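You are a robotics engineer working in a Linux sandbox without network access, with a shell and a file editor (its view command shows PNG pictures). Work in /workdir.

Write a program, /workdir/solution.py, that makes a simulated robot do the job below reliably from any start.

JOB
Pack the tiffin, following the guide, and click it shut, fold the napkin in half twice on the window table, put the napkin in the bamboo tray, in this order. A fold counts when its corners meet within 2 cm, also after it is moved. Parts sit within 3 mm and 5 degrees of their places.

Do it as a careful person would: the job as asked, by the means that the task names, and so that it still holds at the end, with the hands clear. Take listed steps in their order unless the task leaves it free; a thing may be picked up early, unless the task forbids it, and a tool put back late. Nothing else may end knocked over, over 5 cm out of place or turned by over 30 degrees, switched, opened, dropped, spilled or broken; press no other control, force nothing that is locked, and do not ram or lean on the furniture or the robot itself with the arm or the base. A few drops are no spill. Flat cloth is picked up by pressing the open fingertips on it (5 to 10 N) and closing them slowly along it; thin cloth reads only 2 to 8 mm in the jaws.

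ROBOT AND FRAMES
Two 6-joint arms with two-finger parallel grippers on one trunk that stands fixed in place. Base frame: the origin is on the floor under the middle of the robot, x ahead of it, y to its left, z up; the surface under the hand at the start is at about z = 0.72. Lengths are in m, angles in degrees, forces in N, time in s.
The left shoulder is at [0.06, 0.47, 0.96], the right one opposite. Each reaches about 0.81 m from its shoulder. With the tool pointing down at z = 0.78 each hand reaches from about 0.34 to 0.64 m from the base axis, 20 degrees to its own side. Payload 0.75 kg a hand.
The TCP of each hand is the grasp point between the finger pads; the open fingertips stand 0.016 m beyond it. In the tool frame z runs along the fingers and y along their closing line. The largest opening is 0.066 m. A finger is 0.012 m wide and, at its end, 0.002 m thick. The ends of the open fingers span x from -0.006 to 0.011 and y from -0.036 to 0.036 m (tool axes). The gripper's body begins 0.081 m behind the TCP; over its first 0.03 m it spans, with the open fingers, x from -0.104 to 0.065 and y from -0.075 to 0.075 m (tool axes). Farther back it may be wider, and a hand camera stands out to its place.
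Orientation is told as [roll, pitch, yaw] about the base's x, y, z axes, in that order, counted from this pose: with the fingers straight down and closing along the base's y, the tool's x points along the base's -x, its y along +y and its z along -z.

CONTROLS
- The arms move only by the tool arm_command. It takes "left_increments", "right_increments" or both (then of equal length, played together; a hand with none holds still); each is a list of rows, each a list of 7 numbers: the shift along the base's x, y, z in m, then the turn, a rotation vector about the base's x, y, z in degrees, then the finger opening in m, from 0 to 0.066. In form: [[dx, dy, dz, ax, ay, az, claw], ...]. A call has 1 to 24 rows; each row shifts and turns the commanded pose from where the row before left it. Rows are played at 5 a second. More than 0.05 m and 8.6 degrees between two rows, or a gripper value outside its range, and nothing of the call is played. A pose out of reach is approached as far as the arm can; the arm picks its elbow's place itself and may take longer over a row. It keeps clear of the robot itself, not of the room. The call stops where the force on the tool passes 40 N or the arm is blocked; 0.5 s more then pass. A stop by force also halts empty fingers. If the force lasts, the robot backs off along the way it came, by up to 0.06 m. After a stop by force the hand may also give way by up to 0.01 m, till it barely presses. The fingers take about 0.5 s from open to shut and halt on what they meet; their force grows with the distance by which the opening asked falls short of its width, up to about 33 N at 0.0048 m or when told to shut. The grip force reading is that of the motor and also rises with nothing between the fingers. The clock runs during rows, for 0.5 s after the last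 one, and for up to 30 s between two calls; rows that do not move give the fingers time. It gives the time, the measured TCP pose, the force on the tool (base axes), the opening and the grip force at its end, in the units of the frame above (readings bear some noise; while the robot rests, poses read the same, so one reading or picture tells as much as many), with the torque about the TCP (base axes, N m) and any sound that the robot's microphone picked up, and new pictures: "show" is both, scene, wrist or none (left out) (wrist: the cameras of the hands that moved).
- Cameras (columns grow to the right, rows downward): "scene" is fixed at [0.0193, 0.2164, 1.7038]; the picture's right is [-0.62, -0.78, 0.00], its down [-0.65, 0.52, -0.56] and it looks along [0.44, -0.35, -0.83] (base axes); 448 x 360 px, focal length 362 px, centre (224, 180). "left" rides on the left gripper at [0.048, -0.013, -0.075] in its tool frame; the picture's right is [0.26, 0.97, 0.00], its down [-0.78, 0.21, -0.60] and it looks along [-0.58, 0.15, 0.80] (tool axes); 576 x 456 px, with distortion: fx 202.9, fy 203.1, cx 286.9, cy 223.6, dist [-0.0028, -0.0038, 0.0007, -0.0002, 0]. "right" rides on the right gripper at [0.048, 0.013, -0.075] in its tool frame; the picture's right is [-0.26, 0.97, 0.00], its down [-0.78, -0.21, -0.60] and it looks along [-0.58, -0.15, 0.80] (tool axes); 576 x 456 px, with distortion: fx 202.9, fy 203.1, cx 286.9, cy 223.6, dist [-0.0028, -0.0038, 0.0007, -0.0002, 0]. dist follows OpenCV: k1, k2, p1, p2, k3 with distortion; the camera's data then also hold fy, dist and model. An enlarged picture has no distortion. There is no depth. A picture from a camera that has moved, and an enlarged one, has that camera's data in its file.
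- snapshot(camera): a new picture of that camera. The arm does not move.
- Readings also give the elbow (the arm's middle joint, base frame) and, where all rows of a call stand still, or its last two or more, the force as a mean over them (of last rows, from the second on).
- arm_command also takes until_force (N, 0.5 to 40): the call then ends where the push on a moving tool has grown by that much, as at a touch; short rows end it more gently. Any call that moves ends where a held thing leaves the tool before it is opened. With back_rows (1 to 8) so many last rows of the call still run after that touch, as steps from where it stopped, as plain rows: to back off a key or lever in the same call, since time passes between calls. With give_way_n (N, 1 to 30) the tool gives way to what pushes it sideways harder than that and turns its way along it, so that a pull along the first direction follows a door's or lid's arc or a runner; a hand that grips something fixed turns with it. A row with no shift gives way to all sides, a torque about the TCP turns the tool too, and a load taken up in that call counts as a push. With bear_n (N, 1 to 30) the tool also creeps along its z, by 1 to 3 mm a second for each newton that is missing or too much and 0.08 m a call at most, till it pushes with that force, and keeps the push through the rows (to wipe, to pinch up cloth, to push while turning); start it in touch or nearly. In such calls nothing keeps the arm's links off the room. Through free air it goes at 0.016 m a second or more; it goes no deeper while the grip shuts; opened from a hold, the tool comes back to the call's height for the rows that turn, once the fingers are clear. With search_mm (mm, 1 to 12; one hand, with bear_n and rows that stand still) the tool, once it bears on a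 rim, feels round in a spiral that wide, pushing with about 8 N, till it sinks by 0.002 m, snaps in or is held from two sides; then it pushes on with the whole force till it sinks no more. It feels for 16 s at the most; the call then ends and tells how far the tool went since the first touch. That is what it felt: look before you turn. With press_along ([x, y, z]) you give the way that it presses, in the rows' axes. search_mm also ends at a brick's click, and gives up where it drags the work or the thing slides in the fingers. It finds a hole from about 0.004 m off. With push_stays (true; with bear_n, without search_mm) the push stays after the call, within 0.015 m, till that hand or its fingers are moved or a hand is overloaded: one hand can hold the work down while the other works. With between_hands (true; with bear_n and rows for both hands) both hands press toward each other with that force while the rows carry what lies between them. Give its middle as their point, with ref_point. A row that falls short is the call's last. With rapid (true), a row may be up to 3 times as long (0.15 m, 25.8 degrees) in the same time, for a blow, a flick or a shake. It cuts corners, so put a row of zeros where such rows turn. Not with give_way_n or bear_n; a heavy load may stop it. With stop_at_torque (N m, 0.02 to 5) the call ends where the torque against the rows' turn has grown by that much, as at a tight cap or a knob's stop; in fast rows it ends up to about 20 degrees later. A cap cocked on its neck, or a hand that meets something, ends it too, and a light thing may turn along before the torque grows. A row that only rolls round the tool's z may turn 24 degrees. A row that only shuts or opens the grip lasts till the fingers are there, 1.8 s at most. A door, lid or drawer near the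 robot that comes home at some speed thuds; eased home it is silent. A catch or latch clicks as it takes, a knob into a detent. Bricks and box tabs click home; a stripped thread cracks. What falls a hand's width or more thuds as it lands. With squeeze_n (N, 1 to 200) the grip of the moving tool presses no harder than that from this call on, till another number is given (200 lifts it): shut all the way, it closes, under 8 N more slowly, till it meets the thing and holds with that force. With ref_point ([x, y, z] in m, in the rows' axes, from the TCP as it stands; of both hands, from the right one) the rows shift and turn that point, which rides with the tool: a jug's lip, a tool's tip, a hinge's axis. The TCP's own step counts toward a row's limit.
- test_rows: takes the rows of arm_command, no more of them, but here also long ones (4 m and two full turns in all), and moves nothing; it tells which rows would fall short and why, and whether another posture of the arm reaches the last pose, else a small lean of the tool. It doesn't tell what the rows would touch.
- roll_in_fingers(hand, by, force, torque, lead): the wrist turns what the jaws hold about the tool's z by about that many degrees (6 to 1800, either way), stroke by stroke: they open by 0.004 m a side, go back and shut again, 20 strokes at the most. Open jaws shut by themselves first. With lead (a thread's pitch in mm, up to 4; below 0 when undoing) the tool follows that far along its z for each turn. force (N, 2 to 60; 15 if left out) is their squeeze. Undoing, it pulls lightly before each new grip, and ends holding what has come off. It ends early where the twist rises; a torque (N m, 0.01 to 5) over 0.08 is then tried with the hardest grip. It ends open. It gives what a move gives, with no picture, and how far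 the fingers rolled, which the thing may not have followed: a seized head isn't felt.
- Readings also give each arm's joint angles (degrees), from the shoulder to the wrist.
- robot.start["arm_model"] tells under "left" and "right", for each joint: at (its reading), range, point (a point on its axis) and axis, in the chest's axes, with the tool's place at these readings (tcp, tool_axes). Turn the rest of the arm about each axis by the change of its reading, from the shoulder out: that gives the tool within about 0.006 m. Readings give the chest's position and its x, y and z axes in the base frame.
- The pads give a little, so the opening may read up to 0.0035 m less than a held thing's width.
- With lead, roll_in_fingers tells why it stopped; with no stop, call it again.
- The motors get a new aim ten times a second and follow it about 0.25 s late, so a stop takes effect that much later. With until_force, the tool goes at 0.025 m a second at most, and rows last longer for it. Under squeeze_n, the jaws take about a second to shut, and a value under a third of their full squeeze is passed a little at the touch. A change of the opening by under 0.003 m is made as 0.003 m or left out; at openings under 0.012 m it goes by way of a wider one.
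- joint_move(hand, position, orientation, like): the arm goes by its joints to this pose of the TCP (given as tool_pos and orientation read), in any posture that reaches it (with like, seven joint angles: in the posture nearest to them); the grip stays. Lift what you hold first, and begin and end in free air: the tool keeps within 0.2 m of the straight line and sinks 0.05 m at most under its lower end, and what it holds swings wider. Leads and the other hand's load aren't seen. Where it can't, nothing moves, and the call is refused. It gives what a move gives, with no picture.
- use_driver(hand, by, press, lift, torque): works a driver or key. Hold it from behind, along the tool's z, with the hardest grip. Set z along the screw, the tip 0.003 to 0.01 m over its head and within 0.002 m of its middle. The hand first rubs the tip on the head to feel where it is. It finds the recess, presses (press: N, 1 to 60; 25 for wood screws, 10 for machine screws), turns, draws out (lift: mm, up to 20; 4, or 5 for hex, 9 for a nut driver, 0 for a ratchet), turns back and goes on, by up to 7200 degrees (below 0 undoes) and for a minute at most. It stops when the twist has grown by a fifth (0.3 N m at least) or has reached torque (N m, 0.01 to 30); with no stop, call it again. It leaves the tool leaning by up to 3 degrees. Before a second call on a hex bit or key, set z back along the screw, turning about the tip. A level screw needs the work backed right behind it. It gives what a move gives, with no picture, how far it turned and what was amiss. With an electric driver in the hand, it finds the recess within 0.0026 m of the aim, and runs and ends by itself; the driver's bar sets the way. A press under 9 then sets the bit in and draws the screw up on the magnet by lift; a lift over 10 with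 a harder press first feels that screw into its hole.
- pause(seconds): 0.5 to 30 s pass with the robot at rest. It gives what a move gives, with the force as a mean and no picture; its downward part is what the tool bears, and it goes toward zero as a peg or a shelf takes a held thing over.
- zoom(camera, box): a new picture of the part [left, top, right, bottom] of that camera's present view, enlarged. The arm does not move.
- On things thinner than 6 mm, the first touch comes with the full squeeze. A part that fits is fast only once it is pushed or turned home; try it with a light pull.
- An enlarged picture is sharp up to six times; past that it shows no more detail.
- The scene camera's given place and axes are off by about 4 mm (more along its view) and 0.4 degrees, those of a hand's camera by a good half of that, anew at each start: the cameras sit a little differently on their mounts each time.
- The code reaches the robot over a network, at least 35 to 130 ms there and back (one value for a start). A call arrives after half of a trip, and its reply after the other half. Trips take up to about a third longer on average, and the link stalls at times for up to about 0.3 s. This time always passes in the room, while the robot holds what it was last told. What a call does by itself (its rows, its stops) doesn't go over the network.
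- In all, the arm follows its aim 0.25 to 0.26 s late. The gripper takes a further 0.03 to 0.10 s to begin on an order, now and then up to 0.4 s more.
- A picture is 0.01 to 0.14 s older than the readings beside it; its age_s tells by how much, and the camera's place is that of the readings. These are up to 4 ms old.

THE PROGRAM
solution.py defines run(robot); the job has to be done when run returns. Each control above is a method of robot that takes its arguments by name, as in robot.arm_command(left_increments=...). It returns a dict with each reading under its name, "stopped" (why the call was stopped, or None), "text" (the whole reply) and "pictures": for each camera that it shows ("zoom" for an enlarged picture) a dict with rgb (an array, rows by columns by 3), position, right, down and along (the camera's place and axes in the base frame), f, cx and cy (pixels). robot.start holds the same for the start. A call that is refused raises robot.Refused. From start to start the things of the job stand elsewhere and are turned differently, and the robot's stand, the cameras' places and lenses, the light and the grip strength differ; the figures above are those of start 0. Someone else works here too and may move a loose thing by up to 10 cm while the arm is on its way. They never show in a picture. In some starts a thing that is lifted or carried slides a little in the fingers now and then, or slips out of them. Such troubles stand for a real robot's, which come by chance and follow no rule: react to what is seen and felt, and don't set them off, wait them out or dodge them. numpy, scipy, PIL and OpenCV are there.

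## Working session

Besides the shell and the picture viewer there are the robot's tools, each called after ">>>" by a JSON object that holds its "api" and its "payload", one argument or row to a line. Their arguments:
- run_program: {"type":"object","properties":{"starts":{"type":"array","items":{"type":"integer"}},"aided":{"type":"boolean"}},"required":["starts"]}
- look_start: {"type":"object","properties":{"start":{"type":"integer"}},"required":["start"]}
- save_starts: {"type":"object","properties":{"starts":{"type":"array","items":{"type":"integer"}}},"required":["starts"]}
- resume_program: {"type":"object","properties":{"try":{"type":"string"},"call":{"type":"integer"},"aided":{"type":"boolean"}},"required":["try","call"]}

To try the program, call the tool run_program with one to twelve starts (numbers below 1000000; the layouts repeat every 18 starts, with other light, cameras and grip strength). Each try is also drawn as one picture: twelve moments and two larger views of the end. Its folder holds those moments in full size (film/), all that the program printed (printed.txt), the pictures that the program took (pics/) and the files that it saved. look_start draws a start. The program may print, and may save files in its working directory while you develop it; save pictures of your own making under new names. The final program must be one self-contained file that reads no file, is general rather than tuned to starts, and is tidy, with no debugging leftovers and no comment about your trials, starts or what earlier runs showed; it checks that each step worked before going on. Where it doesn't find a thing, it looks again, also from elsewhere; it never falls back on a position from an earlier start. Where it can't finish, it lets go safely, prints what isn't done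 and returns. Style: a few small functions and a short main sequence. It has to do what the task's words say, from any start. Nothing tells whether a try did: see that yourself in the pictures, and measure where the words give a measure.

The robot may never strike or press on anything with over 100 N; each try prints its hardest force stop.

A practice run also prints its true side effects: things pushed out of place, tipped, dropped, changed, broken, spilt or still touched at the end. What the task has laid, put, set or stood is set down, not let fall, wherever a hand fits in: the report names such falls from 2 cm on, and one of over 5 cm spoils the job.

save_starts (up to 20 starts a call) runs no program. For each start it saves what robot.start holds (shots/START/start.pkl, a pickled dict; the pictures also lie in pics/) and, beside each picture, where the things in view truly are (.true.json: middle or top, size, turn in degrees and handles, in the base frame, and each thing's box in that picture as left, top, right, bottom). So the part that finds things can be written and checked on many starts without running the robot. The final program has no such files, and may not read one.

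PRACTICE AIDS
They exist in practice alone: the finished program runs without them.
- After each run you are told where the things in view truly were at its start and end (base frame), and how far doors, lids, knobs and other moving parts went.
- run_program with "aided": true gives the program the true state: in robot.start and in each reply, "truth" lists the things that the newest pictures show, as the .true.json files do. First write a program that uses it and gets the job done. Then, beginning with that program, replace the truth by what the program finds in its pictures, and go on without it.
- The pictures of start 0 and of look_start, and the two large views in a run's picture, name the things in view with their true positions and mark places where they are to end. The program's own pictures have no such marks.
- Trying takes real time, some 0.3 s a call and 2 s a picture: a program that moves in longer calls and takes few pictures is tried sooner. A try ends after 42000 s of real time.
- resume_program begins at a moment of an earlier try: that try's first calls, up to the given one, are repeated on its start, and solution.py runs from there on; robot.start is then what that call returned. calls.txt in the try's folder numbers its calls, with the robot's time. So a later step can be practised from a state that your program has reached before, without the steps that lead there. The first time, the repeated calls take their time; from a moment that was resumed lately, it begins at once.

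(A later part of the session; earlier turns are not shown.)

>>> {"api": "resume_program", "payload": {
  "try": "198_start257",
  "call": 623,
  "aided": true
}}

```text
start 257: the program ran to its end; ended at 762 s after 20 calls; force stops 0; side effects: tf napkin is still touched; picture: runs/213_start257/film.png
truly, at the start (base frame, m): yellow rice tin middle [0.549, -0.444, 0.752], turned -105.0 degrees; roti roll middle [0.294, -0.465, 0.739], turned 0.0 degrees; roti roll middle [0.353, -0.445, 0.739], turned -95.0 degrees; roti roll middle [0.414, -0.465, 0.739], turned 0.0 degrees; laddoo sweet middle [0.514, -0.217, 0.747], turned 164.0 degrees; laddoo sweet middle [0.501, -0.33, 0.747], turned -90.0 degrees; laddoo sweet middle [0.569, -0.255, 0.747], turned -90.0 degrees; laddoo sweet middle [0.599, -0.312, 0.747], turned -76.0 degrees; red tiffin tin middle [0.335, -0.602, 0.752], turned -90.0 degrees; green tiffin tin middle [0.42, -0.728, 0.755], turned -90.0 degrees; tiffin lid middle [0.52, -0.615, 0.744], turned -90.0 degrees; napkin middle [0.371, 0.098, 0.72], its own corners [[0.254, 0.249, 0.721], [0.221, -0.009, 0.721], [0.481, -0.046, 0.721], [0.514, 0.212, 0.722]], 100% lying open; tray top [0.367, -0.292, 0.733], turned -90.0 degrees; bamboo tray middle [0.367, -0.292, 0.739], turned -90.0 degrees; blue board middle [0.435, -0.49, 0.724], turned -90.0 degrees
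truly, at the end (base frame, m): yellow rice tin middle [0.55, -0.445, 0.752], turned -105.0 degrees; red tiffin tin middle [0.55, -0.445, 0.792], turned -91.0 degrees; green tiffin tin middle [0.55, -0.445, 0.835], turned -90.0 degrees; tiffin lid middle [0.55, -0.445, 0.871], turned -90.0 degrees; napkin middle [0.413, 0.033, 0.723], its own corners [[0.41, 0.157, 0.747], [0.515, -0.027, 0.721], [0.533, -0.047, 0.721], [0.413, 0.158, 0.746]], 50% lying open; tray top [0.367, -0.292, 0.733], turned -90.0 degrees; bamboo tray middle [0.367, -0.292, 0.739], turned -90.0 degrees; blue board middle [0.435, -0.49, 0.724], turned -90.0 degrees
0.02 0 : on -2,-3(bot227 top228 gap208 Lz7.6) -2,-3(bot211 top213 gap192 Lz24.6) -2,-3(bot219 top220 gap201 Lz12.5) -12,-6(bot214 top225 gap207 Lz4.0) -26,-6(bot212 top238 gap222 Lz4.2) -26,-5(bot212 top238 gap222 Lz4.3)
```

>>> {"api": "resume_program", "payload": {
  "try": "198_start257",
  "call": 623,
  "aided": true
}}

```text
start 257: the program ran to its end; ended at 761 s after 19 calls; force stops 0; side effects: tf napkin is still touched; picture: runs/214_start257/film.png
truly, at the start (base frame, m): yellow rice tin middle [0.549, -0.444, 0.752], turned -105.0 degrees; roti roll middle [0.294, -0.465, 0.739], turned 0.0 degrees; roti roll middle [0.353, -0.445, 0.739], turned -95.0 degrees; roti roll middle [0.414, -0.465, 0.739], turned 0.0 degrees; laddoo sweet middle [0.514, -0.217, 0.747], turned 164.0 degrees; laddoo sweet middle [0.501, -0.33, 0.747], turned -90.0 degrees; laddoo sweet middle [0.569, -0.255, 0.747], turned -90.0 degrees; laddoo sweet middle [0.599, -0.312, 0.747], turned -76.0 degrees; red tiffin tin middle [0.335, -0.602, 0.752], turned -90.0 degrees; green tiffin tin middle [0.42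, -0.728, 0.755], turned -90.0 degrees; tiffin lid middle [0.52, -0.615, 0.744], turned -90.0 degrees; napkin middle [0.371, 0.098, 0.72], its own corners [[0.254, 0.249, 0.721], [0.221, -0.009, 0.721], [0.481, -0.046, 0.721], [0.514, 0.212, 0.722]], 100% lying open; tray top [0.367, -0.292, 0.733], turned -90.0 degrees; bamboo tray middle [0.367, -0.292, 0.739], turned -90.0 degrees; blue board middle [0.435, -0.49, 0.724], turned -90.0 degrees
truly, at the end (base frame, m): yellow rice tin middle [0.55, -0.445, 0.752], turned -105.0 degrees; red tiffin tin middle [0.55, -0.445, 0.792], turned -91.0 degrees; green tiffin tin middle [0.55, -0.445, 0.835], turned -90.0 degrees; tiffin lid middle [0.55, -0.445, 0.871], turned -90.0 degrees; napkin middle [0.412, 0.035, 0.724], its own corners [[0.41, 0.161, 0.747], [0.512, -0.025, 0.721], [0.528, -0.041, 0.721], [0.413, 0.162, 0.746]], 48% lying open; tray top [0.367, -0.292, 0.733], turned -90.0 degrees; bamboo tray middle [0.367, -0.292, 0.739], turned -90.0 degrees; blue board middle [0.435, -0.49, 0.724], turned -90.0 degrees
0 0.12 : on -2,-3(bot227 top228 gap208 Lz7.6) -19,-3(bot216 top235 gap213 Lz4.8) -24,-8(bot214 top238 gap218 Lz4.6) -25,-7(bot214 top237 gap220 Lz4.3) -22,-7(bot213 top235 gap229 Lz4.4) -22,-6(bot212 top233 gap226 Lz4.2)
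```

```bash
cd /workdir; sed -i "1s/^/HIGH=0; /; s/rows\[arm\] = \[\[\*at(pos - arm.pos, 0) \/ 6/rows[arm] = [[*at(pos - arm.pos, TABLE_Z+HIGH-arm.tip[2] if HIGH and arm is L else 0) \/ 6/" t86.py && cat t_common.py t_h.py t_tif.py t86.py > t.py && ./build.sh t.py && echo "[{'FROM':'198_start257','HIGH':.03},{'FROM':'181_start220','HIGH':.03}]" > var.txt && echo -n 0 > k.txt; grep -n HIGH t86.py | cut -c1-150; ls runs/181_start220/state.pkl
```

```text
1:HIGH=0; RISE,TAUT,PATH=0,0,''
17:            rows[arm] = [[*at(pos - arm.pos, TABLE_Z+HIGH-arm.tip[2] if HIGH and arm is L else 0) / 6, *np.degrees(turn_between(arm.rot, rot)) / 6,
runs/181_start220/state.pkl
```

>>> {"api": "resume_program", "payload": {
  "try": "198_start257",
  "call": 623,
  "aided": true
}}

```text
start 257: the program ran to its end; ended at 761 s after 19 calls; force stops 0; side effects: tf napkin is still touched; picture: runs/215_start257/film.png
truly, at the start (base frame, m): yellow rice tin middle [0.549, -0.444, 0.752], turned -105.0 degrees; roti roll middle [0.294, -0.465, 0.739], turned 0.0 degrees; roti roll middle [0.353, -0.445, 0.739], turned -95.0 degrees; roti roll middle [0.414, -0.465, 0.739], turned 0.0 degrees; laddoo sweet middle [0.514, -0.217, 0.747], turned 164.0 degrees; laddoo sweet middle [0.501, -0.33, 0.747], turned -90.0 degrees; laddoo sweet middle [0.569, -0.255, 0.747], turned -90.0 degrees; laddoo sweet middle [0.599, -0.312, 0.747], turned -76.0 degrees; red tiffin tin middle [0.335, -0.602, 0.752], turned -90.0 degrees; green tiffin tin middle [0.42, -0.728, 0.755], turned -90.0 degrees; tiffin lid middle [0.52, -0.615, 0.744], turned -90.0 degrees; napkin middle [0.371, 0.098, 0.72], its own corners [[0.254, 0.249, 0.721], [0.221, -0.009, 0.721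], [0.481, -0.046, 0.721], [0.514, 0.212, 0.722]], 100% lying open; tray top [0.367, -0.292, 0.733], turned -90.0 degrees; bamboo tray middle [0.367, -0.292, 0.739], turned -90.0 degrees; blue board middle [0.435, -0.49, 0.724], turned -90.0 degrees
truly, at the end (base frame, m): yellow rice tin middle [0.55, -0.445, 0.752], turned -105.0 degrees; red tiffin tin middle [0.55, -0.445, 0.792], turned -91.0 degrees; green tiffin tin middle [0.55, -0.445, 0.835], turned -90.0 degrees; tiffin lid middle [0.55, -0.445, 0.871], turned -90.0 degrees; napkin middle [0.415, 0.031, 0.724], its own corners [[0.41, 0.158, 0.758], [0.521, -0.038, 0.721], [0.532, -0.046, 0.721], [0.413, 0.159, 0.758]], 50% lying open; tray top [0.367, -0.292, 0.733], turned -90.0 degrees; bamboo tray middle [0.367, -0.292, 0.739], turned -90.0 degrees; blue board middle [0.435, -0.49, 0.724], turned -90.0 degrees
0 0 : on -2,-3(bot227 top228 gap208 Lz7.6) -4,-2(bot212 top216 gap198 Lz13.2) -5,-3(bot221 top224 gap204 Lz24.4) -5,-3(bot226 top230 gap210 Lz18.7) -13,-5(bot226 top237 gap223 Lz16.8) -12,-5(bot225 top237 gap222 Lz16.3)
```

>>> {"api": "resume_program", "payload": {
  "try": "181_start220",
  "call": 562,
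  "aided": true
}}

```text
start 220: the program ran to its end; ended at 709 s after 19 calls; force stops 0; side effects: tf napkin is still touched; picture: runs/216_start220/film.png
truly, at the start (base frame, m): yellow rice tin middle [0.528, -0.429, 0.752], turned -90.0 degrees; roti roll middle [0.309, -0.409, 0.739], turned 97.0 degrees; roti roll middle [0.431, -0.532, 0.739], turned -172.0 degrees; roti roll middle [0.412, -0.43, 0.739], turned 0.0 degrees; laddoo sweet middle [0.498, -0.219, 0.747], turned -90.0 degrees; laddoo sweet middle [0.498, -0.294, 0.747], turned -90.0 degrees; laddoo sweet middle [0.593, -0.217, 0.747], turned 163.0 degrees; laddoo sweet middle [0.593, -0.297, 0.747], turned -177.0 degrees; red tiffin tin middle [0.333, -0.567, 0.752], turned -90.0 degrees; green tiffin tin middle [0.419, -0.693, 0.755], turned -90.0 degrees; tiffin lid middle [0.518, -0.579, 0.744], turned -90.0 degrees; napkin middle [0.361, 0.124, 0.72], its own corners [[0.215, 0.247, 0.721], [0.236, -0.013, 0.721], [0.498, 0.005, 0.721], [0.477, 0.264, 0.722]], 100% lying open; window table top [0.605, -0.45, 0.72], turned -90.0 degrees; tray top [0.364, -0.257, 0.733], turned -90.0 degrees; bamboo tray middle [0.364, -0.257, 0.739], turned -90.0 degrees; blue board middle [0.433, -0.455, 0.724], turned -90.0 degrees
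truly, at the end (base frame, m): yellow rice tin middle [0.534, -0.427, 0.752], turned -90.0 degrees; red tiffin tin middle [0.534, -0.427, 0.792], turned -87.0 degrees; green tiffin tin middle [0.534, -0.427, 0.835], turned -90.0 degrees; tiffin lid middle [0.534, -0.427, 0.871], turned -90.0 degrees; napkin middle [0.419, 0.025, 0.724], its own corners [[0.41, 0.154, 0.758], [0.526, -0.04, 0.721], [0.535, -0.048, 0.721], [0.416, 0.156, 0.755]], 49% lying open; window table top [0.605, -0.45, 0.72], turned -90.0 degrees; tray top [0.364, -0.257, 0.733], turned -90.0 degrees; bamboo tray middle [0.364, -0.257, 0.739], turned -90.0 degrees; blue board middle [0.433, -0.455, 0.724], turned -90.0 degrees
0 0 : on -1,-3(bot228 top228 gap203 Lz9.3) -1,-3(bot215 top216 gap192 Lz14.3) -2,-3(bot227 top227 gap202 Lz24.5) -9,-3(bot228 top235 gap210 Lz16.7) -11,-3(bot227 top236 gap221 Lz15.9) -11,-4(bot226 top236 gap220 Lz15.8)
```

```bash
cd /workdir && cp src/70_napkin.py old/70_napkin_U.py && python3 - <<'E'
p='src/70_napkin.py'; s=open(p).read()
def rep(a,b):
    global s
    assert s.count(a)==1,a
    s=s.replace(a,b)
rep("draw the napkin back on to the table, the held corner following.","draw the napkin back on to the table. The held corner follows clear of it, or its layers shift.")
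rep("ends = {right: (beside(goal, SECOND_WAY, 0.23, 0.075)","ends = {right: (beside(goal, SECOND_WAY, 0.224, 0.075)")
rep("""        rows = {}
        for arm, (tip, rot) in starts.items():""","""        rows, rises = {}, {right: 0, left: TABLE_Z + 0.03 - left.tip[2]}   # the push sinks both hands
        for arm, (tip, rot) in starts.items():""")
rep("[[*at(pos - arm.pos, 0) / 6,","[[*at(pos - arm.pos, rises[arm]) / 6,")
rep("    lift_off([left], 0.006)\n","")
rep("np.array([max(near + 0.02, 0.295), 0.108, 0])","np.array([max(near + 0.023, 0.298), 0.103, 0])")
open(p,'w').write(s)
E
cat > t87.py <<'E'
def run(robot):
    d=resumed(robot,''); L,R=d.L,d.R; L.opening=0; R.opening=.04; lift_off([R],.016); d.stage=2
    way=np.radians(-87); d.look(L); corner=beside(L.tip,way,-STUB-.015,-INSET)
    globals().update(overhang=lambda *a:(corner,way),pinch_faces=lambda *a:None)
    inner=draw_back
    def drawn(*a): inner(*a); d.look(R); print('Lz',mm(L.tip[2]-TABLE_Z),end=' ')
    globals().update(draw_back=drawn)
    second_fold(L,R,None,d.board[0]-TABLE_EDGE)
E
cat t_common.py t_h.py t_tif.py t87.py > t.py && ./build.sh t.py && echo "[{'FROM':'198_start257'},{'FROM':'181_start220'},{'FROM':'193_start231'}]" > var.txt && echo -n 0 > k.txt
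```

```text
(no output)
```

>>> {"api": "resume_program", "payload": {
  "try": "198_start257",
  "call": 623,
  "aided": true
}}

```text
start 257: the program ran to its end; ended at 835 s after 80 calls; force stops 0; side effects: none; picture: runs/217_start257/film.png
truly, at the start (base frame, m): yellow rice tin middle [0.549, -0.444, 0.752], turned -105.0 degrees; roti roll middle [0.294, -0.465, 0.739], turned 0.0 degrees; roti roll middle [0.353, -0.445, 0.739], turned -95.0 degrees; roti roll middle [0.414, -0.465, 0.739], turned 0.0 degrees; laddoo sweet middle [0.514, -0.217, 0.747], turned 164.0 degrees; laddoo sweet middle [0.501, -0.33, 0.747], turned -90.0 degrees; laddoo sweet middle [0.569, -0.255, 0.747], turned -90.0 degrees; laddoo sweet middle [0.599, -0.312, 0.747], turned -76.0 degrees; red tiffin tin middle [0.335, -0.602, 0.752], turned -90.0 degrees; green tiffin tin middle [0.42, -0.728, 0.755], turned -90.0 degrees; tiffin lid middle [0.52, -0.615, 0.744], turned -90.0 degrees; napkin middle [0.371, 0.098, 0.72], its own corners [[0.254, 0.249, 0.721], [0.221, -0.009, 0.721], [0.481, -0.046, 0.721], [0.514, 0.212, 0.722]], 100% lying open; tray top [0.367, -0.292, 0.733], turned -90.0 degrees; bamboo tray middle [0.367, -0.292, 0.739], turned -90.0 degrees; blue board middle [0.435, -0.49, 0.724], turned -90.0 degrees
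truly, at the end (base frame, m): yellow rice tin middle [0.55, -0.445, 0.752], turned -105.0 degrees; red tiffin tin middle [0.55, -0.445, 0.792], turned -91.0 degrees; green tiffin tin middle [0.55, -0.445, 0.835], turned -90.0 degrees; tiffin lid middle [0.55, -0.445, 0.871], turned -90.0 degrees; napkin middle [0.392, 0.147, 0.725], its own corners [[0.468, 0.112, 0.723], [0.467, 0.123, 0.721], [0.473, 0.111, 0.721], [0.473, 0.108, 0.722]], 27% lying open; tray top [0.367, -0.292, 0.733], turned -90.0 degrees; bamboo tray middle [0.367, -0.292, 0.739], turned -90.0 degrees
Lz 16 back [[2,3],[12,1]] end 20 w1.8 far [466,143] -55 d114 far [473,122] -67 d97 far [474,120] -67 d47 moved [3,-7] b6 set [[-15,-1,23],[-14,0,25]] up [[4,-4,2],[9,-1,1]] 
  F2 [[4,-4,2],[9,-1,1]] MAX 16
```

>>> {"api": "resume_program", "payload": {
  "try": "181_start220",
  "call": 562,
  "aided": true
}}

```text
start 220: the program ran to its end; ended at 786 s after 80 calls; force stops 0; side effects: none; picture: runs/218_start220/film.png
truly, at the start (base frame, m): yellow rice tin middle [0.528, -0.429, 0.752], turned -90.0 degrees; roti roll middle [0.309, -0.409, 0.739], turned 97.0 degrees; roti roll middle [0.431, -0.532, 0.739], turned -172.0 degrees; roti roll middle [0.412, -0.43, 0.739], turned 0.0 degrees; laddoo sweet middle [0.498, -0.219, 0.747], turned -90.0 degrees; laddoo sweet middle [0.498, -0.294, 0.747], turned -90.0 degrees; laddoo sweet middle [0.593, -0.217, 0.747], turned 163.0 degrees; laddoo sweet middle [0.593, -0.297, 0.747], turned -177.0 degrees; red tiffin tin middle [0.333, -0.567, 0.752], turned -90.0 degrees; green tiffin tin middle [0.419, -0.693, 0.755], turned -90.0 degrees; tiffin lid middle [0.518, -0.579, 0.744], turned -90.0 degrees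; napkin middle [0.361, 0.124, 0.72], its own corners [[0.215, 0.247, 0.721], [0.236, -0.013, 0.721], [0.498, 0.005, 0.721], [0.477, 0.264, 0.722]], 100% lying open; window table top [0.605, -0.45, 0.72], turned -90.0 degrees; tray top [0.364, -0.257, 0.733], turned -90.0 degrees; bamboo tray middle [0.364, -0.257, 0.739], turned -90.0 degrees; blue board middle [0.433, -0.455, 0.724], turned -90.0 degrees
truly, at the end (base frame, m): yellow rice tin middle [0.534, -0.427, 0.752], turned -90.0 degrees; red tiffin tin middle [0.534, -0.427, 0.792], turned -87.0 degrees; green tiffin tin middle [0.534, -0.427, 0.835], turned -90.0 degrees; tiffin lid middle [0.534, -0.427, 0.871], turned -90.0 degrees; napkin middle [0.347, 0.14, 0.725], its own corners [[0.432, 0.124, 0.722], [0.426, 0.143, 0.721], [0.434, 0.135, 0.721], [0.436, 0.122, 0.721]], 27% lying open; window table top [0.605, -0.45, 0.72], turned -90.0 degrees; tray top [0.364, -0.257, 0.733], turned -90.0 degrees; bamboo tray middle [0.364, -0.257, 0.739], turned -90.0 degrees
Lz 16 back [[1,6],[13,3]] end 3 w2.8 far [434,135] -56 d100 far [435,136] -56 d78 far [435,135] -56 d45 moved [-1,3] b17 set [[-2,-9,23],[-2,-3,20]] up [[14,-7,1],[17,-5,0]] 
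  F2 [[14,-7,1],[17,-5,0]] MAX 23
```

>>> {"api": "resume_program", "payload": {
  "try": "193_start231",
  "call": 651,
  "aided": true
}}

```text
start 231: the program ran to its end; ended at 891 s after 77 calls; force stops 0; side effects: none; picture: runs/219_start231/film.png
truly, at the start (base frame, m): yellow rice tin middle [0.58, -0.415, 0.752], turned -90.0 degrees; roti roll middle [0.344, -0.415, 0.739], turned 0.0 degrees; roti roll middle [0.404, -0.443, 0.739], turned 84.0 degrees; roti roll middle [0.464, -0.415, 0.739], turned 0.0 degrees; laddoo sweet middle [0.631, -0.101, 0.737], turned -37.0 degrees; laddoo sweet middle [0.551, -0.28, 0.747], turned -90.0 degrees; laddoo sweet middle [0.547, -0.199, 0.747], turned -94.0 degrees; laddoo sweet middle [0.606, -0.213, 0.747], turned -109.0 degrees; red tiffin tin middle [0.385, -0.552, 0.752], turned -90.0 degrees; green tiffin tin middle [0.47, -0.678, 0.755], turned -90.0 degrees; tiffin lid middle [0.57, -0.565, 0.744], turned -90.0 degrees; napkin middle [0.506, 0.154, 0.72], its own corners [[0.379, 0.296, 0.721], [0.364, 0.037, 0.721], [0.626, 0.018, 0.721], [0.641, 0.277, 0.722]], 100% lying open; tray top [0.41, -0.215, 0.733], turned 88.0 degrees; bamboo tray middle [0.41, -0.215, 0.739], turned 88.0 degrees; blue board middle [0.485, -0.44, 0.724], turned -90.0 degrees
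truly, at the end (base frame, m): yellow rice tin middle [0.582, -0.412, 0.752], turned -91.0 degrees; red tiffin tin middle [0.582, -0.412, 0.792], turned -90.0 degrees; green tiffin tin middle [0.582, -0.412, 0.835], turned -92.0 degrees; tiffin lid middle [0.582, -0.412, 0.871], turned -90.0 degrees; napkin middle [0.374, 0.142, 0.725], its own corners [[0.46, 0.132, 0.723], [0.456, 0.132, 0.721], [0.459, 0.127, 0.721], [0.458, 0.122, 0.723]], 27% lying open; tray top [0.41, -0.215, 0.733], turned 88.0 degrees; bamboo tray middle [0.41, -0.215, 0.739], turned 88.0 degrees
Lz 15 back [[0,-1],[11,1]] end 2 w1.7 far [452,136] -55 d108 far [454,134] -57 d80 far [454,135] -57 d45 moved [3,-3] b15 set [[-13,-5,24],[-11,-8,24]] up [[-1,3,2],[7,-4,2]] 
  F2 [[-1,3,2],[7,-4,2]] MAX 10
```

```bash
cd /workdir; for f in $(ls -d runs/1[4-7]*/printed.txt | tail -120); do python3 - "$f" <<'E'
import re,sys
s=open(sys.argv[1]).read()
m=re.search(r'face ([\d.]+) (\S+) back (\S+) end (\S+) w(\S+)',s); f=re.search(r'F1 (\S+)',s); g=re.search(r'moved (\S+) b\S+ set (\S+).*\n  F2 (\S+) MAX (\d+)',s)
if m and g: print(sys.argv[1][5:-12].replace('_start',':'),'F1',f and f[1],'stub',m[2],'back',m[3],'end',m[4],'w',m[5],'mv',g[1],'F2',g[3],g[4])
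E
done | tail -42
```

```text
160:45 F1 [[-1,-7],[-5,0]] stub [14,17] back [[-5,-5],[-4,2]] end 0 w 2.9 mv [6,-4] F2 [[-5,-12,2],[-3,-24,2]] 25
160:46 F1 [[2,-2],[-2,3]] stub [15,14] back [[-1,-3],[-1,3]] end 9 w 1.6 mv [3,-6] F2 [[-9,4,2],[-9,2,1]] 11
160:51 F1 [[-1,-5],[-2,4]] stub [20,23] back [[-4,-3],[0,4]] end 7 w 2.2 mv [2,7] F2 [[1,5,2],[7,3,2]] 8
160:52 F1 [[-4,-5],[-5,7]] stub [10,14] back [[-6,-4],[-3,7]] end -8 w 7.7 mv [4,-8] F2 [[-5,-1,1],[-3,-10,1]] 13
162:53 F1 [[1,-4],[-1,0]] stub [16,16] back [[-1,-3],[-1,1]] end 12 w 2.0 mv [1,-3] F2 [[-3,8,0],[-1,7,0]] 9
162:54 F1 [[0,-5],[-2,1]] stub [15,16] back [[-4,-5],[-2,2]] end 8 w 1.8 mv [7,-6] F2 [[-10,9,0],[-4,2,1]] 14
162:55 F1 [[1,4],[2,2]] stub [16,15] back [[2,1],[2,1]] end 2 w 2.0 mv [4,1] F2 [[5,2,3],[8,4,2]] 12
162:56 F1 [[0,-6],[-2,5]] stub [10,12] back [[-4,-6],[-1,5]] end -3 w 1.9 mv [0,-3] F2 [[-5,10,0],[-3,5,0]] 12
162:57 F1 [[2,-4],[-1,1]] stub [19,19] back [[-2,-5],[0,1]] end 9 w 2.2 mv [4,3] F2 [[0,5,0],[5,0,1]] 8
162:59 F1 [[-1,-6],[-3,3]] stub [14,16] back [[-3,-4],[-1,4]] end 8 w 2.0 mv [4,-6] F2 [[-12,8,0],[-8,5,0]] 15
162:60 F1 [[-1,-4],[-2,3]] stub [14,16] back [[-4,-3],[-1,4]] end -3 w 3.0 mv [5,-2] F2 [[17,-4,3],[28,-10,-1]] 30
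162:62 F1 [[1,-1],[-1,7]] stub [16,16] back [[0,-2],[3,5]] end 18 w 2.1 mv [6,-1] F2 [[21,-2,0],[25,-2,-1]] 26
163:48 F1 [[1,-4],[0,2]] stub [16,17] back [[-3,-4],[0,2]] end 6 w 2.8 mv [3,-4] F2 [[0,14,-1],[0,9,-1]] 14
163:49 F1 [[3,3],[1,3]] stub [15,13] back [[3,2],[2,2]] end 11 w 1.9 mv [4,-9] F2 [[-2,1,3],[1,6,2]] 12
163:50 F1 [[0,-4],[-1,4]] stub [18,17] back [[-1,-4],[1,3]] end 2 w 2.0 mv [1,9] F2 [[23,3,-1],[20,-2,-1]] 24
163:58 F1 [[7,20],[9,4]] stub [15,8] back [[15,14],[10,0]] end -4 w 2.0 mv [0,1] F2 [[3,-11,2],[-2,6,2]] 18
163:60 F1 [[0,-3],[-2,3]] stub [15,16] back [[-2,-3],[1,3]] end 3 w 2.1 mv [3,-6] F2 [[-6,9,0],[-1,6,0]] 12
163:61 F1 [[0,-4],[-2,3]] stub [15,17] back [[-3,-3],[-1,3]] end 0 w 2.4 mv [2,-8] F2 [[-4,9,0],[-2,8,0]] 11
163:62 F1 [[2,-2],[-1,1]] stub [17,17] back [[-1,-2],[0,2]] end 1 w 2.1 mv [6,1] F2 [[7,5,1],[5,0,0]] 11
163:63 F1 [[0,-5],[-1,3]] stub [17,18] back [[-3,-5],[0,2]] end 0 w 1.9 mv [2,-7] F2 [[-5,4,0],[-2,-1,1]] 8
163:64 F1 [[0,-3],[-3,0]] stub [14,15] back [[-2,-3],[0,0]] end 0 w 2.0 mv [4,-6] F2 [[-5,10,1],[-3,4,1]] 12
163:65 F1 [[1,2],[-1,6]] stub [14,14] back [[2,1],[2,5]] end 7 w 2.1 mv [3,-3] F2 [[20,-1,-1],[4,4,1]] 21
171:66 F1 [[-1,-5],[-1,1]] stub [15,16] back [[-4,-5],[-1,3]] end 5 w 1.9 mv [6,-1] F2 [[-7,9,0],[-2,-1,1]] 12
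171:67 F1 [[1,-1],[-2,2]] stub [16,16] back [[-1,-2],[0,2]] end 13 w 2.4 mv [1,-6] F2 [[-1,7,1],[2,5,1]] 9
171:68 F1 [[2,-3],[2,2]] stub [15,14] back [[0,-2],[2,1]] end -2 w 1.9 mv [5,-5] F2 [[2,-4,1],[3,-6,1]] 8
171:69 F1 [[0,-1],[-2,7]] stub [18,19] back [[-1,0],[0,7]] end 1 w 2.2 mv [3,-1] F2 [[3,7,2],[8,5,2]] 12
171:70 F1 [[-4,-1],[-6,19]] stub [10,15] back [[-4,3],[0,20]] end -6 w 1.9 mv [3,-8] F2 [[-10,7,15],[-2,13,1]] 24
171:71 F1 [[0,-4],[-4,1]] stub [14,16] back [[-3,-3],[-2,2]] end 14 w 1.8 mv [1,-6] F2 [[-5,14,1],[0,7,1]] 16
171:72 F1 [[0,-2],[-2,4]] stub [16,16] back [[-1,-2],[0,4]] end 2 w 3.4 mv [3,-8] F2 [[-5,3,1],[-3,1,1]] 7
171:73 F1 [[-3,-5],[-5,2]] stub [12,16] back [[-7,-4],[-3,3]] end 0 w 2.3 mv [2,-2] F2 [[7,-5,1],[7,-10,1]] 13
171:74 F1 [[0,-2],[-1,4]] stub [16,17] back [[-1,-2],[2,5]] end -4 w 3.9 mv [3,-4] F2 [[1,2,1],[4,1,1]] 6
171:81 F1 [[-1,-8],[-4,3]] stub [14,16] back [[-5,-7],[-3,4]] end -4 w 2.1 mv [4,-5] F2 [[1,-1,0],[2,-12,1]] 13
172:69 F1 [[-1,-3],[-2,3]] stub [19,21] back [[-3,-2],[-2,3]] end 1 w 2.2 mv [2,-5] F2 [[2,2,1],[4,-2,1]] 6
172:70 F1 [[0,-2],[-2,2]] stub [13,15] back [[-2,-1],[0,1]] end -5 w 4.1 mv [5,-8] F2 [[-4,0,2],[-2,0,1]] 6
172:75 F1 [[-1,-5],[-3,1]] stub [19,22] back [[-4,-2],[-1,2]] end -1 w 2.6 mv [5,-14] F2 [[-7,8,1],[-3,5,1]] 11
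172:76 F1 [[1,0],[0,2]] stub [17,17] back [[-1,-1],[0,2]] end 6 w 7.3 mv [6,-7] F2 [[-5,-1,1],[-1,-2,1]] 8
172:77 F1 [[3,15],[2,10]] stub [18,16] back [[8,12],[6,8]] end 2 w 9.0 mv [2,-7] F2 [[-2,-2,3],[0,13,1]] 24
172:78 F1 [[0,-3],[-2,2]] stub [14,15] back [[-2,-2],[-1,2]] end 1 w 7.5 mv [5,-3] F2 [[-15,4,4],[-3,-5,1]] 17
172:79 F1 [[0,-1],[-2,2]] stub [13,16] back [[-2,0],[-1,3]] end 1 w 2.0 mv [1,-10] F2 [[-2,2,2],[1,2,0]] 6
172:80 F1 [[2,-2],[-1,1]] stub [16,16] back [[-1,-2],[0,2]] end 0 w 2.2 mv [1,-6] F2 [[-5,3,1],[-3,1,1]] 7
172:82 F1 [[2,2],[0,2]] stub [15,15] back [[1,1],[1,2]] end 2 w 2.2 mv [2,-7] F2 [[3,-3,3],[6,-5,2]] 12
172:83 F1 [[2,-1],[-2,-2]] stub [15,15] back [[0,0],[0,0]] end 16 w 2.0 mv [3,-8] F2 [[-8,5,1],[-5,1,1]] 9
```

```bash
cd /workdir && python3 - <<'E'
p='src/70_napkin.py'; s=open(p).read()
def rep(a,b):
    global s
    assert s.count(a)==1,a
    s=s.replace(a,b)
rep("beside(goal, SECOND_WAY, 0.224, 0.075)","beside(goal, SECOND_WAY, 0.23, 0.075)")
rep("beside(goal, SECOND_WAY, STUB, INSET)","beside(goal, SECOND_WAY, STUB + BEND, INSET)")
rep("np.array([max(near + 0.023, 0.298), 0.103, 0])","np.array([max(near + 0.017, 0.292), 0.113, 0])")
rep("beside(left.tip, SECOND_WAY, -STUB, -INSET)","beside(left.tip, SECOND_WAY, -STUB - BEND, -INSET)")
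rep("pose(ahead + 0.015 * share,","pose(ahead + BEND * share,")
rep("LIFT = ((0, 0.04, 0.1), (0.045, 0.1, 0.4), (0.083, 0.156, 0.7), (0.115, 0.125, 0.7), (0.107, 0.1, 0.6), (0.08, 0.07, 0.25))",
    "LIFT = ((0.007, 0.04, 0.1), (0.054, 0.1, 0.4), (0.092, 0.156, 0.7), (0.124, 0.125, 0.7), (0.116, 0.1, 0.6), (0.089, 0.07, 0.25))")
rep("DESCENT = ((","BEND = 0.015                                   # the slack that the held corner needs to stand upright\nDESCENT = ((")
open(p,'w').write(s)
E
sed -i "s/print('Lz',mm(L.tip\[2\]-TABLE_Z),end=' ')/print('Lz',mm(L.tip[2]-TABLE_Z),'stub',mm([(L.tip-mine(d,u))@L.rot[:,2] for u in corners(d) if gap(u,L.tip)<.08]),end=' ')/" t87.py; cat t_common.py t_h.py t_tif.py t87.py > t.py && ./build.sh t.py && echo -n 0 > k.txt
```

```text
(no output)
```

>>> {"api": "resume_program", "payload": {
  "try": "198_start257",
  "call": 623,
  "aided": true
}}

```text
start 257: the program ran to its end; ended at 833 s after 78 calls; force stops 0; side effects: none; picture: runs/220_start257/film.png
truly, at the start (base frame, m): yellow rice tin middle [0.549, -0.444, 0.752], turned -105.0 degrees; roti roll middle [0.294, -0.465, 0.739], turned 0.0 degrees; roti roll middle [0.353, -0.445, 0.739], turned -95.0 degrees; roti roll middle [0.414, -0.465, 0.739], turned 0.0 degrees; laddoo sweet middle [0.514, -0.217, 0.747], turned 164.0 degrees; laddoo sweet middle [0.501, -0.33, 0.747], turned -90.0 degrees; laddoo sweet middle [0.569, -0.255, 0.747], turned -90.0 degrees; laddoo sweet middle [0.599, -0.312, 0.747], turned -76.0 degrees; red tiffin tin middle [0.335, -0.602, 0.752], turned -90.0 degrees; green tiffin tin middle [0.42, -0.728, 0.755], turned -90.0 degrees; tiffin lid middle [0.52, -0.615, 0.744], turned -90.0 degrees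; napkin middle [0.371, 0.098, 0.72], its own corners [[0.254, 0.249, 0.721], [0.221, -0.009, 0.721], [0.481, -0.046, 0.721], [0.514, 0.212, 0.722]], 100% lying open; tray top [0.367, -0.292, 0.733], turned -90.0 degrees; bamboo tray middle [0.367, -0.292, 0.739], turned -90.0 degrees; blue board middle [0.435, -0.49, 0.724], turned -90.0 degrees
truly, at the end (base frame, m): yellow rice tin middle [0.55, -0.445, 0.752], turned -105.0 degrees; red tiffin tin middle [0.55, -0.445, 0.792], turned -91.0 degrees; green tiffin tin middle [0.55, -0.445, 0.835], turned -90.0 degrees; tiffin lid middle [0.55, -0.445, 0.871], turned -90.0 degrees; napkin middle [0.366, 0.159, 0.724], its own corners [[0.45, 0.134, 0.723], [0.444, 0.142, 0.721], [0.449, 0.135, 0.721], [0.454, 0.132, 0.722]], 27% lying open; tray top [0.367, -0.292, 0.733], turned -90.0 degrees; bamboo tray middle [0.367, -0.292, 0.739], turned -90.0 degrees
Lz 16 stub [22, 21] back [[1,4],[8,1]] end 5 w1.8 far [451,142] -60 d106 far [452,142] -60 d78 far [452,142] -60 d45 moved [2,-3] b15 set [[-10,-1,22],[-9,1,23]] up [[6,1,2],[9,3,1]] 
  F2 [[6,1,2],[9,3,1]] MAX 14
```

>>> {"api": "resume_program", "payload": {
  "try": "181_start220",
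  "call": 562,
  "aided": true
}}

```text
start 220: the program ran to its end; ended at 784 s after 78 calls; force stops 0; side effects: none; picture: runs/221_start220/film.png
truly, at the start (base frame, m): yellow rice tin middle [0.528, -0.429, 0.752], turned -90.0 degrees; roti roll middle [0.309, -0.409, 0.739], turned 97.0 degrees; roti roll middle [0.431, -0.532, 0.739], turned -172.0 degrees; roti roll middle [0.412, -0.43, 0.739], turned 0.0 degrees; laddoo sweet middle [0.498, -0.219, 0.747], turned -90.0 degrees; laddoo sweet middle [0.498, -0.294, 0.747], turned -90.0 degrees; laddoo sweet middle [0.593, -0.217, 0.747], turned 163.0 degrees; laddoo sweet middle [0.593, -0.297, 0.747], turned -177.0 degrees; red tiffin tin middle [0.333, -0.567, 0.752], turned -90.0 degrees; green tiffin tin middle [0.419, -0.693, 0.755], turned -90.0 degrees; tiffin lid middle [0.518, -0.579, 0.744], turned -90.0 degrees; napkin middle [0.361, 0.124, 0.72], its own corners [[0.215, 0.247, 0.721], [0.236, -0.013, 0.721], [0.498, 0.005, 0.721], [0.477, 0.264, 0.722]], 100% lying open; window table top [0.605, -0.45, 0.72], turned -90.0 degrees; tray top [0.364, -0.257, 0.733], turned -90.0 degrees; bamboo tray middle [0.364, -0.257, 0.739], turned -90.0 degrees; blue board middle [0.433, -0.455, 0.724], turned -90.0 degrees
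truly, at the end (base frame, m): yellow rice tin middle [0.534, -0.427, 0.752], turned -90.0 degrees; red tiffin tin middle [0.534, -0.427, 0.792], turned -87.0 degrees; green tiffin tin middle [0.534, -0.427, 0.835], turned -90.0 degrees; tiffin lid middle [0.534, -0.427, 0.871], turned -90.0 degrees; napkin middle [0.355, 0.138, 0.724], its own corners [[0.438, 0.123, 0.727], [0.436, 0.135, 0.721], [0.445, 0.127, 0.721], [0.442, 0.121, 0.723]], 27% lying open; window table top [0.605, -0.45, 0.72], turned -90.0 degrees; tray top [0.364, -0.257, 0.733], turned -90.0 degrees; bamboo tray middle [0.364, -0.257, 0.739], turned -90.0 degrees
Lz 15 stub [22, 18] back [[0,7],[14,2]] end -14 w1.9 far [428,131] -62 d106 far [429,130] -63 d77 far [430,130] -63 d45 moved [3,3] b17 set [[-3,-13,22],[-3,-6,21]] up [[6,-6,6],[10,-3,2]] 
  F2 [[6,-6,6],[10,-3,2]] MAX 15
```

>>> {"api": "resume_program", "payload": {
  "try": "193_start231",
  "call": 651,
  "aided": true
}}

```text
start 231: the program ran to its end; ended at 891 s after 79 calls; force stops 0; side effects: none; picture: runs/222_start231/film.png
truly, at the start (base frame, m): yellow rice tin middle [0.58, -0.415, 0.752], turned -90.0 degrees; roti roll middle [0.344, -0.415, 0.739], turned 0.0 degrees; roti roll middle [0.404, -0.443, 0.739], turned 84.0 degrees; roti roll middle [0.464, -0.415, 0.739], turned 0.0 degrees; laddoo sweet middle [0.631, -0.101, 0.737], turned -37.0 degrees; laddoo sweet middle [0.551, -0.28, 0.747], turned -90.0 degrees; laddoo sweet middle [0.547, -0.199, 0.747], turned -94.0 degrees; laddoo sweet middle [0.606, -0.213, 0.747], turned -109.0 degrees; red tiffin tin middle [0.385, -0.552, 0.752], turned -90.0 degrees; green tiffin tin middle [0.47, -0.678, 0.755], turned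 -90.0 degrees; tiffin lid middle [0.57, -0.565, 0.744], turned -90.0 degrees; napkin middle [0.506, 0.154, 0.72], its own corners [[0.379, 0.296, 0.721], [0.364, 0.037, 0.721], [0.626, 0.018, 0.721], [0.641, 0.277, 0.722]], 100% lying open; tray top [0.41, -0.215, 0.733], turned 88.0 degrees; bamboo tray middle [0.41, -0.215, 0.739], turned 88.0 degrees; blue board middle [0.485, -0.44, 0.724], turned -90.0 degrees
truly, at the end (base frame, m): yellow rice tin middle [0.582, -0.412, 0.752], turned -91.0 degrees; red tiffin tin middle [0.582, -0.412, 0.792], turned -90.0 degrees; green tiffin tin middle [0.582, -0.412, 0.835], turned -92.0 degrees; tiffin lid middle [0.582, -0.412, 0.871], turned -90.0 degrees; napkin middle [0.361, 0.154, 0.725], its own corners [[0.448, 0.141, 0.723], [0.443, 0.151, 0.721], [0.449, 0.144, 0.721], [0.446, 0.134, 0.723]], 27% lying open; tray top [0.41, -0.215, 0.733], turned 88.0 degrees; bamboo tray middle [0.41, -0.215, 0.739], turned 88.0 degrees
Lz 15 stub [22, 22] back [[1,-3],[11,1]] end -10 w2.0 far [441,146] -58 d99 far [441,144] -59 d79 far [441,144] -59 d45 moved [3,-1] b17 set [[-8,-6,24],[-7,-8,24]] up [[7,-2,2],[12,-7,2]] 
  F2 [[7,-2,2],[12,-7,2]] MAX 17
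```

```bash
cd /workdir; cp src/70_napkin.py old/70_napkin_V.py; ./build.sh; ls nv | wc -l; OMP_NUM_THREADS=1 timeout 400 python3 napviews.py 204; cat > an98.py <<'E'
from napviews import *
def one(name):
    board,V=views(name); out=[]; prev=None
    for v in V:
        if 'left' in v.tag and abs(v.tip[2]-.795)<.015 and v.tip[1]>.28 and v.tip[0]>.37 and v.from_tool(TIP+[0,0,.1])[2]<v.tip[2]-.098:
            try: c,w=find_corner(v,at(v.tip,TABLE_Z),np.radians(-87),-1)
            except Mishap: out.append('x'); continue
            ph=[(stripes(v,beside(c,w,a,.04),-heading(w),.021)+a)%CHECKS for a in (.05,.07)]
            out.append('%d: y%.0f m%+.0f ph %.1f %.1f'%(v.n,1e3*c[1],1e3*(c[1]-v.tip[1]),*(1e3*np.array(ph))))
    return name[:3]+':'+name[-3:]+' '+' | '.join(out)
with Pool(2) as p: print('\n'.join(p.map(one,sorted(f[3:-4] for f in glob.glob('nv/*.pkl')),1)))
E
OMP_NUM_THREADS=1 timeout 500 python3 an98.py 2>&1 | cut -c1-125
```

```text
59
173:200 621: y382 m+9 ph 5.2 4.7 | 737: y379 m+4 ph 23.9 9.0 | 752: y378 m+1 ph 24.4 23.9
173:201 540: y330 m+6 ph 3.4 2.8 | 652: y329 m+3 ph 8.2 7.4
173:202 599: y331 m+8 ph 4.0 3.0 | 712: y327 m-0 ph 10.7 9.2
173:203 613: y329 m+9 ph 5.0 4.5 | 723: y331 m+6 ph 4.2 2.2
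173:204 787: y326 m+7 ph 4.5 3.8 | 904: y330 m+6 ph 6.4 5.6
173:205 584: y327 m+10 ph 3.0 2.3 | 698: y334 m+10 ph 4.5 3.2
173:206 657: y325 m+7 ph 4.1 3.7 | 772: y325 m+4 ph 10.4 10.1
173:208 574: y324 m+8 ph 4.1 3.6 | 694: y316 m-5 ph 8.6 7.9 | 709: y324 m+4 ph 4.4 3.7
174:207 936: y380 m+8 ph 6.0 5.5 | 1049: y381 m+8 ph 11.0 10.4
174:209 568: y322 m+7 ph 5.1 4.7 | 682: y321 m+1 ph 5.6 2.3
174:210 630: y324 m+5 ph 5.0 4.4 | 747: y328 m-1 ph 9.5 9.5
174:211 662: y319 m+8 ph 4.9 4.5 | 775: y320 m+3 ph 11.4 10.4
174:212 760: y377 m+6 ph 5.2 4.4 | 866: y385 m+12 ph 6.3 4.8
174:213 875: y378 m+8 ph 5.4 4.9 | 983: y377 m+2 ph 6.9 5.4
174:214 662: y331 m+9 ph 4.5 4.0 | 779: y326 m-4 ph 6.2 5.4
174:215 656: y325 m+9 ph 5.5 4.7 | 763: y324 m+6 ph 3.4 2.7
174:216 622: y325 m+9 ph 5.1 4.5 | 730: y320 m-2 ph 10.1 9.1 | 745: y326 m+4 ph 4.9 3.2
174:217 680: y380 m+7 ph 5.1 4.6 | 787: y374 m-0 ph 8.2 6.8
181:218 760: y379 m+8 ph 5.2 4.8 | 864: y378 m+4 ph 7.1 6.5
181:219 568: y327 m+8 ph 3.3 2.8 | 674: y329 m+2 ph 6.5 6.3
181:220 587: y328 m+8 ph 6.8 6.1 | 697: y324 m-2 ph 15.4 14.2
181:221 626: y329 m+9 ph 4.7 4.1 | 740: y329 m+2 ph 8.3 8.0
181:222 580: y330 m+11 ph 4.4 3.6 | 693: y326 m+8 ph 8.1 7.3
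181:223 534: y324 m+10 ph 4.9 4.4 | 643: y326 m+8 ph 4.8 4.1
181:224 573: y321 m+7 ph 3.4 3.2 | 689: y323 m+2 ph 10.5 9.6
181:226 708: y325 m+7 ph 3.7 3.2 | 811: y321 m-3 ph 11.3 11.0
181:227 594: y325 m+9 ph 5.0 4.6 | 700: y328 m+9 ph 4.5 4.4
193:228 620: y327 m+9 ph 3.8 3.3 | 733: y330 m+3 ph 5.4 5.6
193:229 626: y321 m+6 ph 5.8 5.4 | 737: y332 m+12 ph 8.0 6.8
193:230 649: y380 m+7 ph 5.1 4.5 | 751: y380 m+6 ph 10.5 10.0
193:231 677: y374 m+6 ph 3.0 2.5 | 797: y378 m+5 ph 1.1 8.6
193:232 591: y332 m+7 ph 3.6 3.0 | 707: y325 m+1 ph 8.9 8.3
193:233 619: y325 m+8 ph 3.8 3.3 | 734: y328 m+6 ph 8.2 8.2
193:234 548: y328 m+5 ph 3.0 2.4 | 660: y325 m-0 ph 7.4 6.1
193:235 786: y377 m+6 ph 5.0 4.5 | 890: y379 m+2 ph 5.5 5.0
193:236 694: y376 m+6 ph 5.8 5.4 | 803: y377 m+4 ph 7.4 6.7
193:243 839: y380 m+8 ph 4.6 4.0 | 945: y383 m+6 ph 6.2 5.9
194:237 700: y322 m+3 ph 5.0 4.4 | 813: y322 m-1 ph 7.6 7.5 | 831: y329 m+8 ph 0.6 0.6
194:238 578: y326 m+7 ph 5.1 4.2 | 682: y334 m+9 ph 11.3 11.4
194:239 607: y326 m+2 ph 4.7 4.1 | 762: y334 m+7 ph 6.2 4.6
194:240 537: y325 m+4 ph 4.1 3.5 | 640: y329 m+4 ph 7.5 7.2
194:241 537: y324 m+6 ph 5.0 4.4 | 649: y327 m+6 ph 5.0 3.7
194:242 774: y328 m+8 ph 3.7 3.4 | 882: y319 m-3 ph 13.1 12.7 | 897: y326 m+6 ph 7.9 7.8
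194:244 564: y318 m+5 ph 3.5 3.2 | 676: y324 m+1 ph 9.2 8.0
194:245 549: y321 m+8 ph 4.2 3.5 | 662: y323 m+3 ph 6.9 5.9
194:246 645: y330 m+11 ph 5.3 4.6 | 757: y333 m+7 ph 2.1 1.4
194:247 605: y323 m+11 ph 3.8 3.3 | 719: y322 m+5 ph 7.6 7.1
198:248 614: y377 m+9 ph 5.9 5.2 | 718: y380 m+8 ph 4.8 3.8
198:249 691: y376 m+5 ph 5.8 5.4 | 803: y377 m+1 ph 8.1 7.5
198:250 626: y326 m+7 ph 4.1 3.5 | 730: y324 m+2 ph 7.9 7.6
198:251 584: y325 m+9 ph 5.2 4.8 | 694: y329 m+7 ph 4.2 3.0
198:252 547: y324 m+6 ph 5.8 5.0 | 664: y324 m+3 ph 9.4 9.4
198:253 573: y378 m+7 ph 4.3 3.8 | 685: y376 m+1 ph 9.2 8.6
198:254 951: y379 m+9 ph 4.3 3.8 | 1065: y377 m+7 ph 4.9 4.9
198:255 653: y329 m+7 ph 4.4 3.5 | 760: y330 m+9 ph 6.6 5.0
198:256 560: y327 m+8 ph 3.9 3.2 | 673: y327 m+2 ph 4.0 3.0
198:257 652: y327 m+6 ph 5.3 4.7 | 765: y331 m+7 ph 5.3 4.4
198:258 606: y323 m+3 ph 4.3 3.5 | 623: y323 m+2 ph 3.2 2.5 | x | x | x | x | x | x
198:259 518: y325 m+6 ph 3.8 3.2 | 631: y327 m+5 ph 6.7 5.6
204:260 643: y324 m+5 ph 6.4 5.9 | 750: y327 m+3 ph 5.4 4.6
204:261 657: y380 m+9 ph 5.1 4.6 | 792: y383 m+5 ph 2.7 2.0
204:262 637: y321 m+8 ph 4.9 4.4 | 750: y320 m+1 ph 14.0 13.2
204:263 647: y324 m+12 ph 4.7 4.2 | 755: y326 m+8 ph 6.2 6.1
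204:264 614: y329 m+8 ph 4.6 4.1 | 726: y331 m+8 ph 5.7 4.7
204:265 706: y323 m+9 ph 3.4 2.9 | 813: y324 m+4 ph 5.1 4.5
204:266 751: y377 m+5 ph 4.8 4.1 | 859: y377 m+3 ph 7.5 6.5
204:267 789: y372 m+4 ph 5.3 4.9 | 901: y373 m+2 ph 8.7 7.6
204:268 690: y330 m+10 ph 4.0 3.4 | 806: y326 m+1 ph 10.0 9.2
204:269 557: y325 m+7 ph 4.7 4.3 | 672: y326 m+4 ph 11.0 9.8
```

```bash
cd /workdir && cp old/70_napkin_U.py src/70_napkin.py && python3 - <<'E'
p='src/70_napkin.py'; s=open(p).read()
def rep(a,b):
    global s
    assert s.count(a)==1,a
    s=s.replace(a,b)
rep("STUB, INSET, SPAN = 0.021,","STUB, INSET, SPAN = 0.018,")
rep("overhang(left, box, near, STUB + 0.007)","overhang(left, box, near, 0.028)")
rep("beside(corner, way, STUB + 0.003, 0.027)","beside(corner, way, 0.024, 0.027)")
rep("overhang(left, box, near, STUB + 0.004)","overhang(left, box, near, STUB + 0.007)")
rep("-0.008 - height","-0.005 - height")
open(p,'w').write(s)
E
cat > t88.py <<'E'
def run(robot):
    d=resumed(robot,''); L,R=d.L,d.R; d.stage=2; way=np.radians(-87)
    corner,_=find_corner(d.look(L),at(L.tip,TABLE_Z),way,-1)
    globals().update(overhang=lambda *a:(corner,way))
    inner=draw_back
    def drawn(*a): inner(*a); d.look(R); print('stub',mm([(L.tip-mine(d,u))@L.rot[:,2] for u in corners(d) if gap(u,L.tip)<.08]),end=' ')
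    globals().update(draw_back=drawn)
    second_fold(L,R,None,d.board[0]-TABLE_EDGE)
E
./build.sh; cat callof.py; python3 - <<'E'
import glob,json
for r in ('162_start56','171_start70'):
    for f in sorted(glob.glob('runs/%s/pics/*_left.json'%r),key=lambda f:int(f.split('/')[-1].split('_')[0])):
        j=json.load(open(f)); p=j.get('position')
        if p and p[1]>.28 and .85<p[2]<.9: print(f,p)
E
ls runs/162_start56 runs/171_start70; OMP_NUM_THREADS=1 python3 mkstate.py 204_start260 | tail -1
```

```text
import glob,sys
for name in sys.argv[1:]:
    P=sorted((int(f.split('/')[-1].split('_')[0]),f.split('_')[-1][0]) for f in glob.glob('runs/%s/pics/*.png'%name)); P=[p for p in P if p[0]>0]
    S=[l.split()[0] for l in open('runs/%s/calls.txt'%name) if 'snapshot' in l]
    print(name,' '.join('%d%s=%s'%(*p,s) for p,s in list(zip(P,S))[-14:]))
runs/171_start70/pics/518_left.json [0.4443, 0.2901, 0.8919]
runs/171_start70/pics/586_left.json [0.3718, 0.3096, 0.8974]
runs/171_start70/pics/700_left.json [0.3764, 0.3108, 0.8977]
runs/171_start70/pics/715_left.json [0.375, 0.3137, 0.8961]
runs/162_start56:
calls.txt
film
film.png
m.png
pics
printed.txt
solution.py
state.pkl

runs/171_start70:
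calls.txt
film
film.png
m.png
pics
printed.txt
solution.py
state.pkl
[0.42  0.031 0.72 ] [0.133 0.261] -160.30091096057836
```

```bash
cd /workdir && python3 - <<'E'
import glob
for name,n in (('198_start257',652),('181_start220',587),('204_start260',643),('171_start70',586)):
    P=sorted((int(f.split('/')[-1].split('_')[0]),f.split('_')[-1][0]) for f in glob.glob('runs/%s/pics/*.png'%name)); P=[p for p in P if p[0]>0]
    Ls=open('runs/%s/calls.txt'%name).read().split('\n'); S=[i for i,l in enumerate(Ls) if 'snapshot' in l or 'zoom' in l]
    i=S[[p[0] for p in P].index(n)]; print(name,len(P),len(S)); print('\n'.join('   '+l[:110] for l in Ls[i-1:i+2]))
E
cat t_common.py t_h.py t_tif.py t88.py > t.py && ./build.sh t.py && echo "[{'FROM':'198_start257'},{'FROM':'181_start220'},{'FROM':'171_start70'}]" > var.txt && echo -n 0 > k.txt
```

```text
198_start257 91 91
   601 715.5 s arm_command
   602 715.6 s snapshot
   603 721.0 s arm_command
181_start220 89 89
   538 662.0 s arm_command
   539 662.1 s snapshot
   540 667.5 s arm_command
204_start260 97 97
   591 717.6 s arm_command
   592 717.6 s snapshot
   593 723.1 s arm_command
171_start70 103 103
   537 647.2 s arm_command
   538 647.3 s snapshot
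   539 652.7 s arm_command
```

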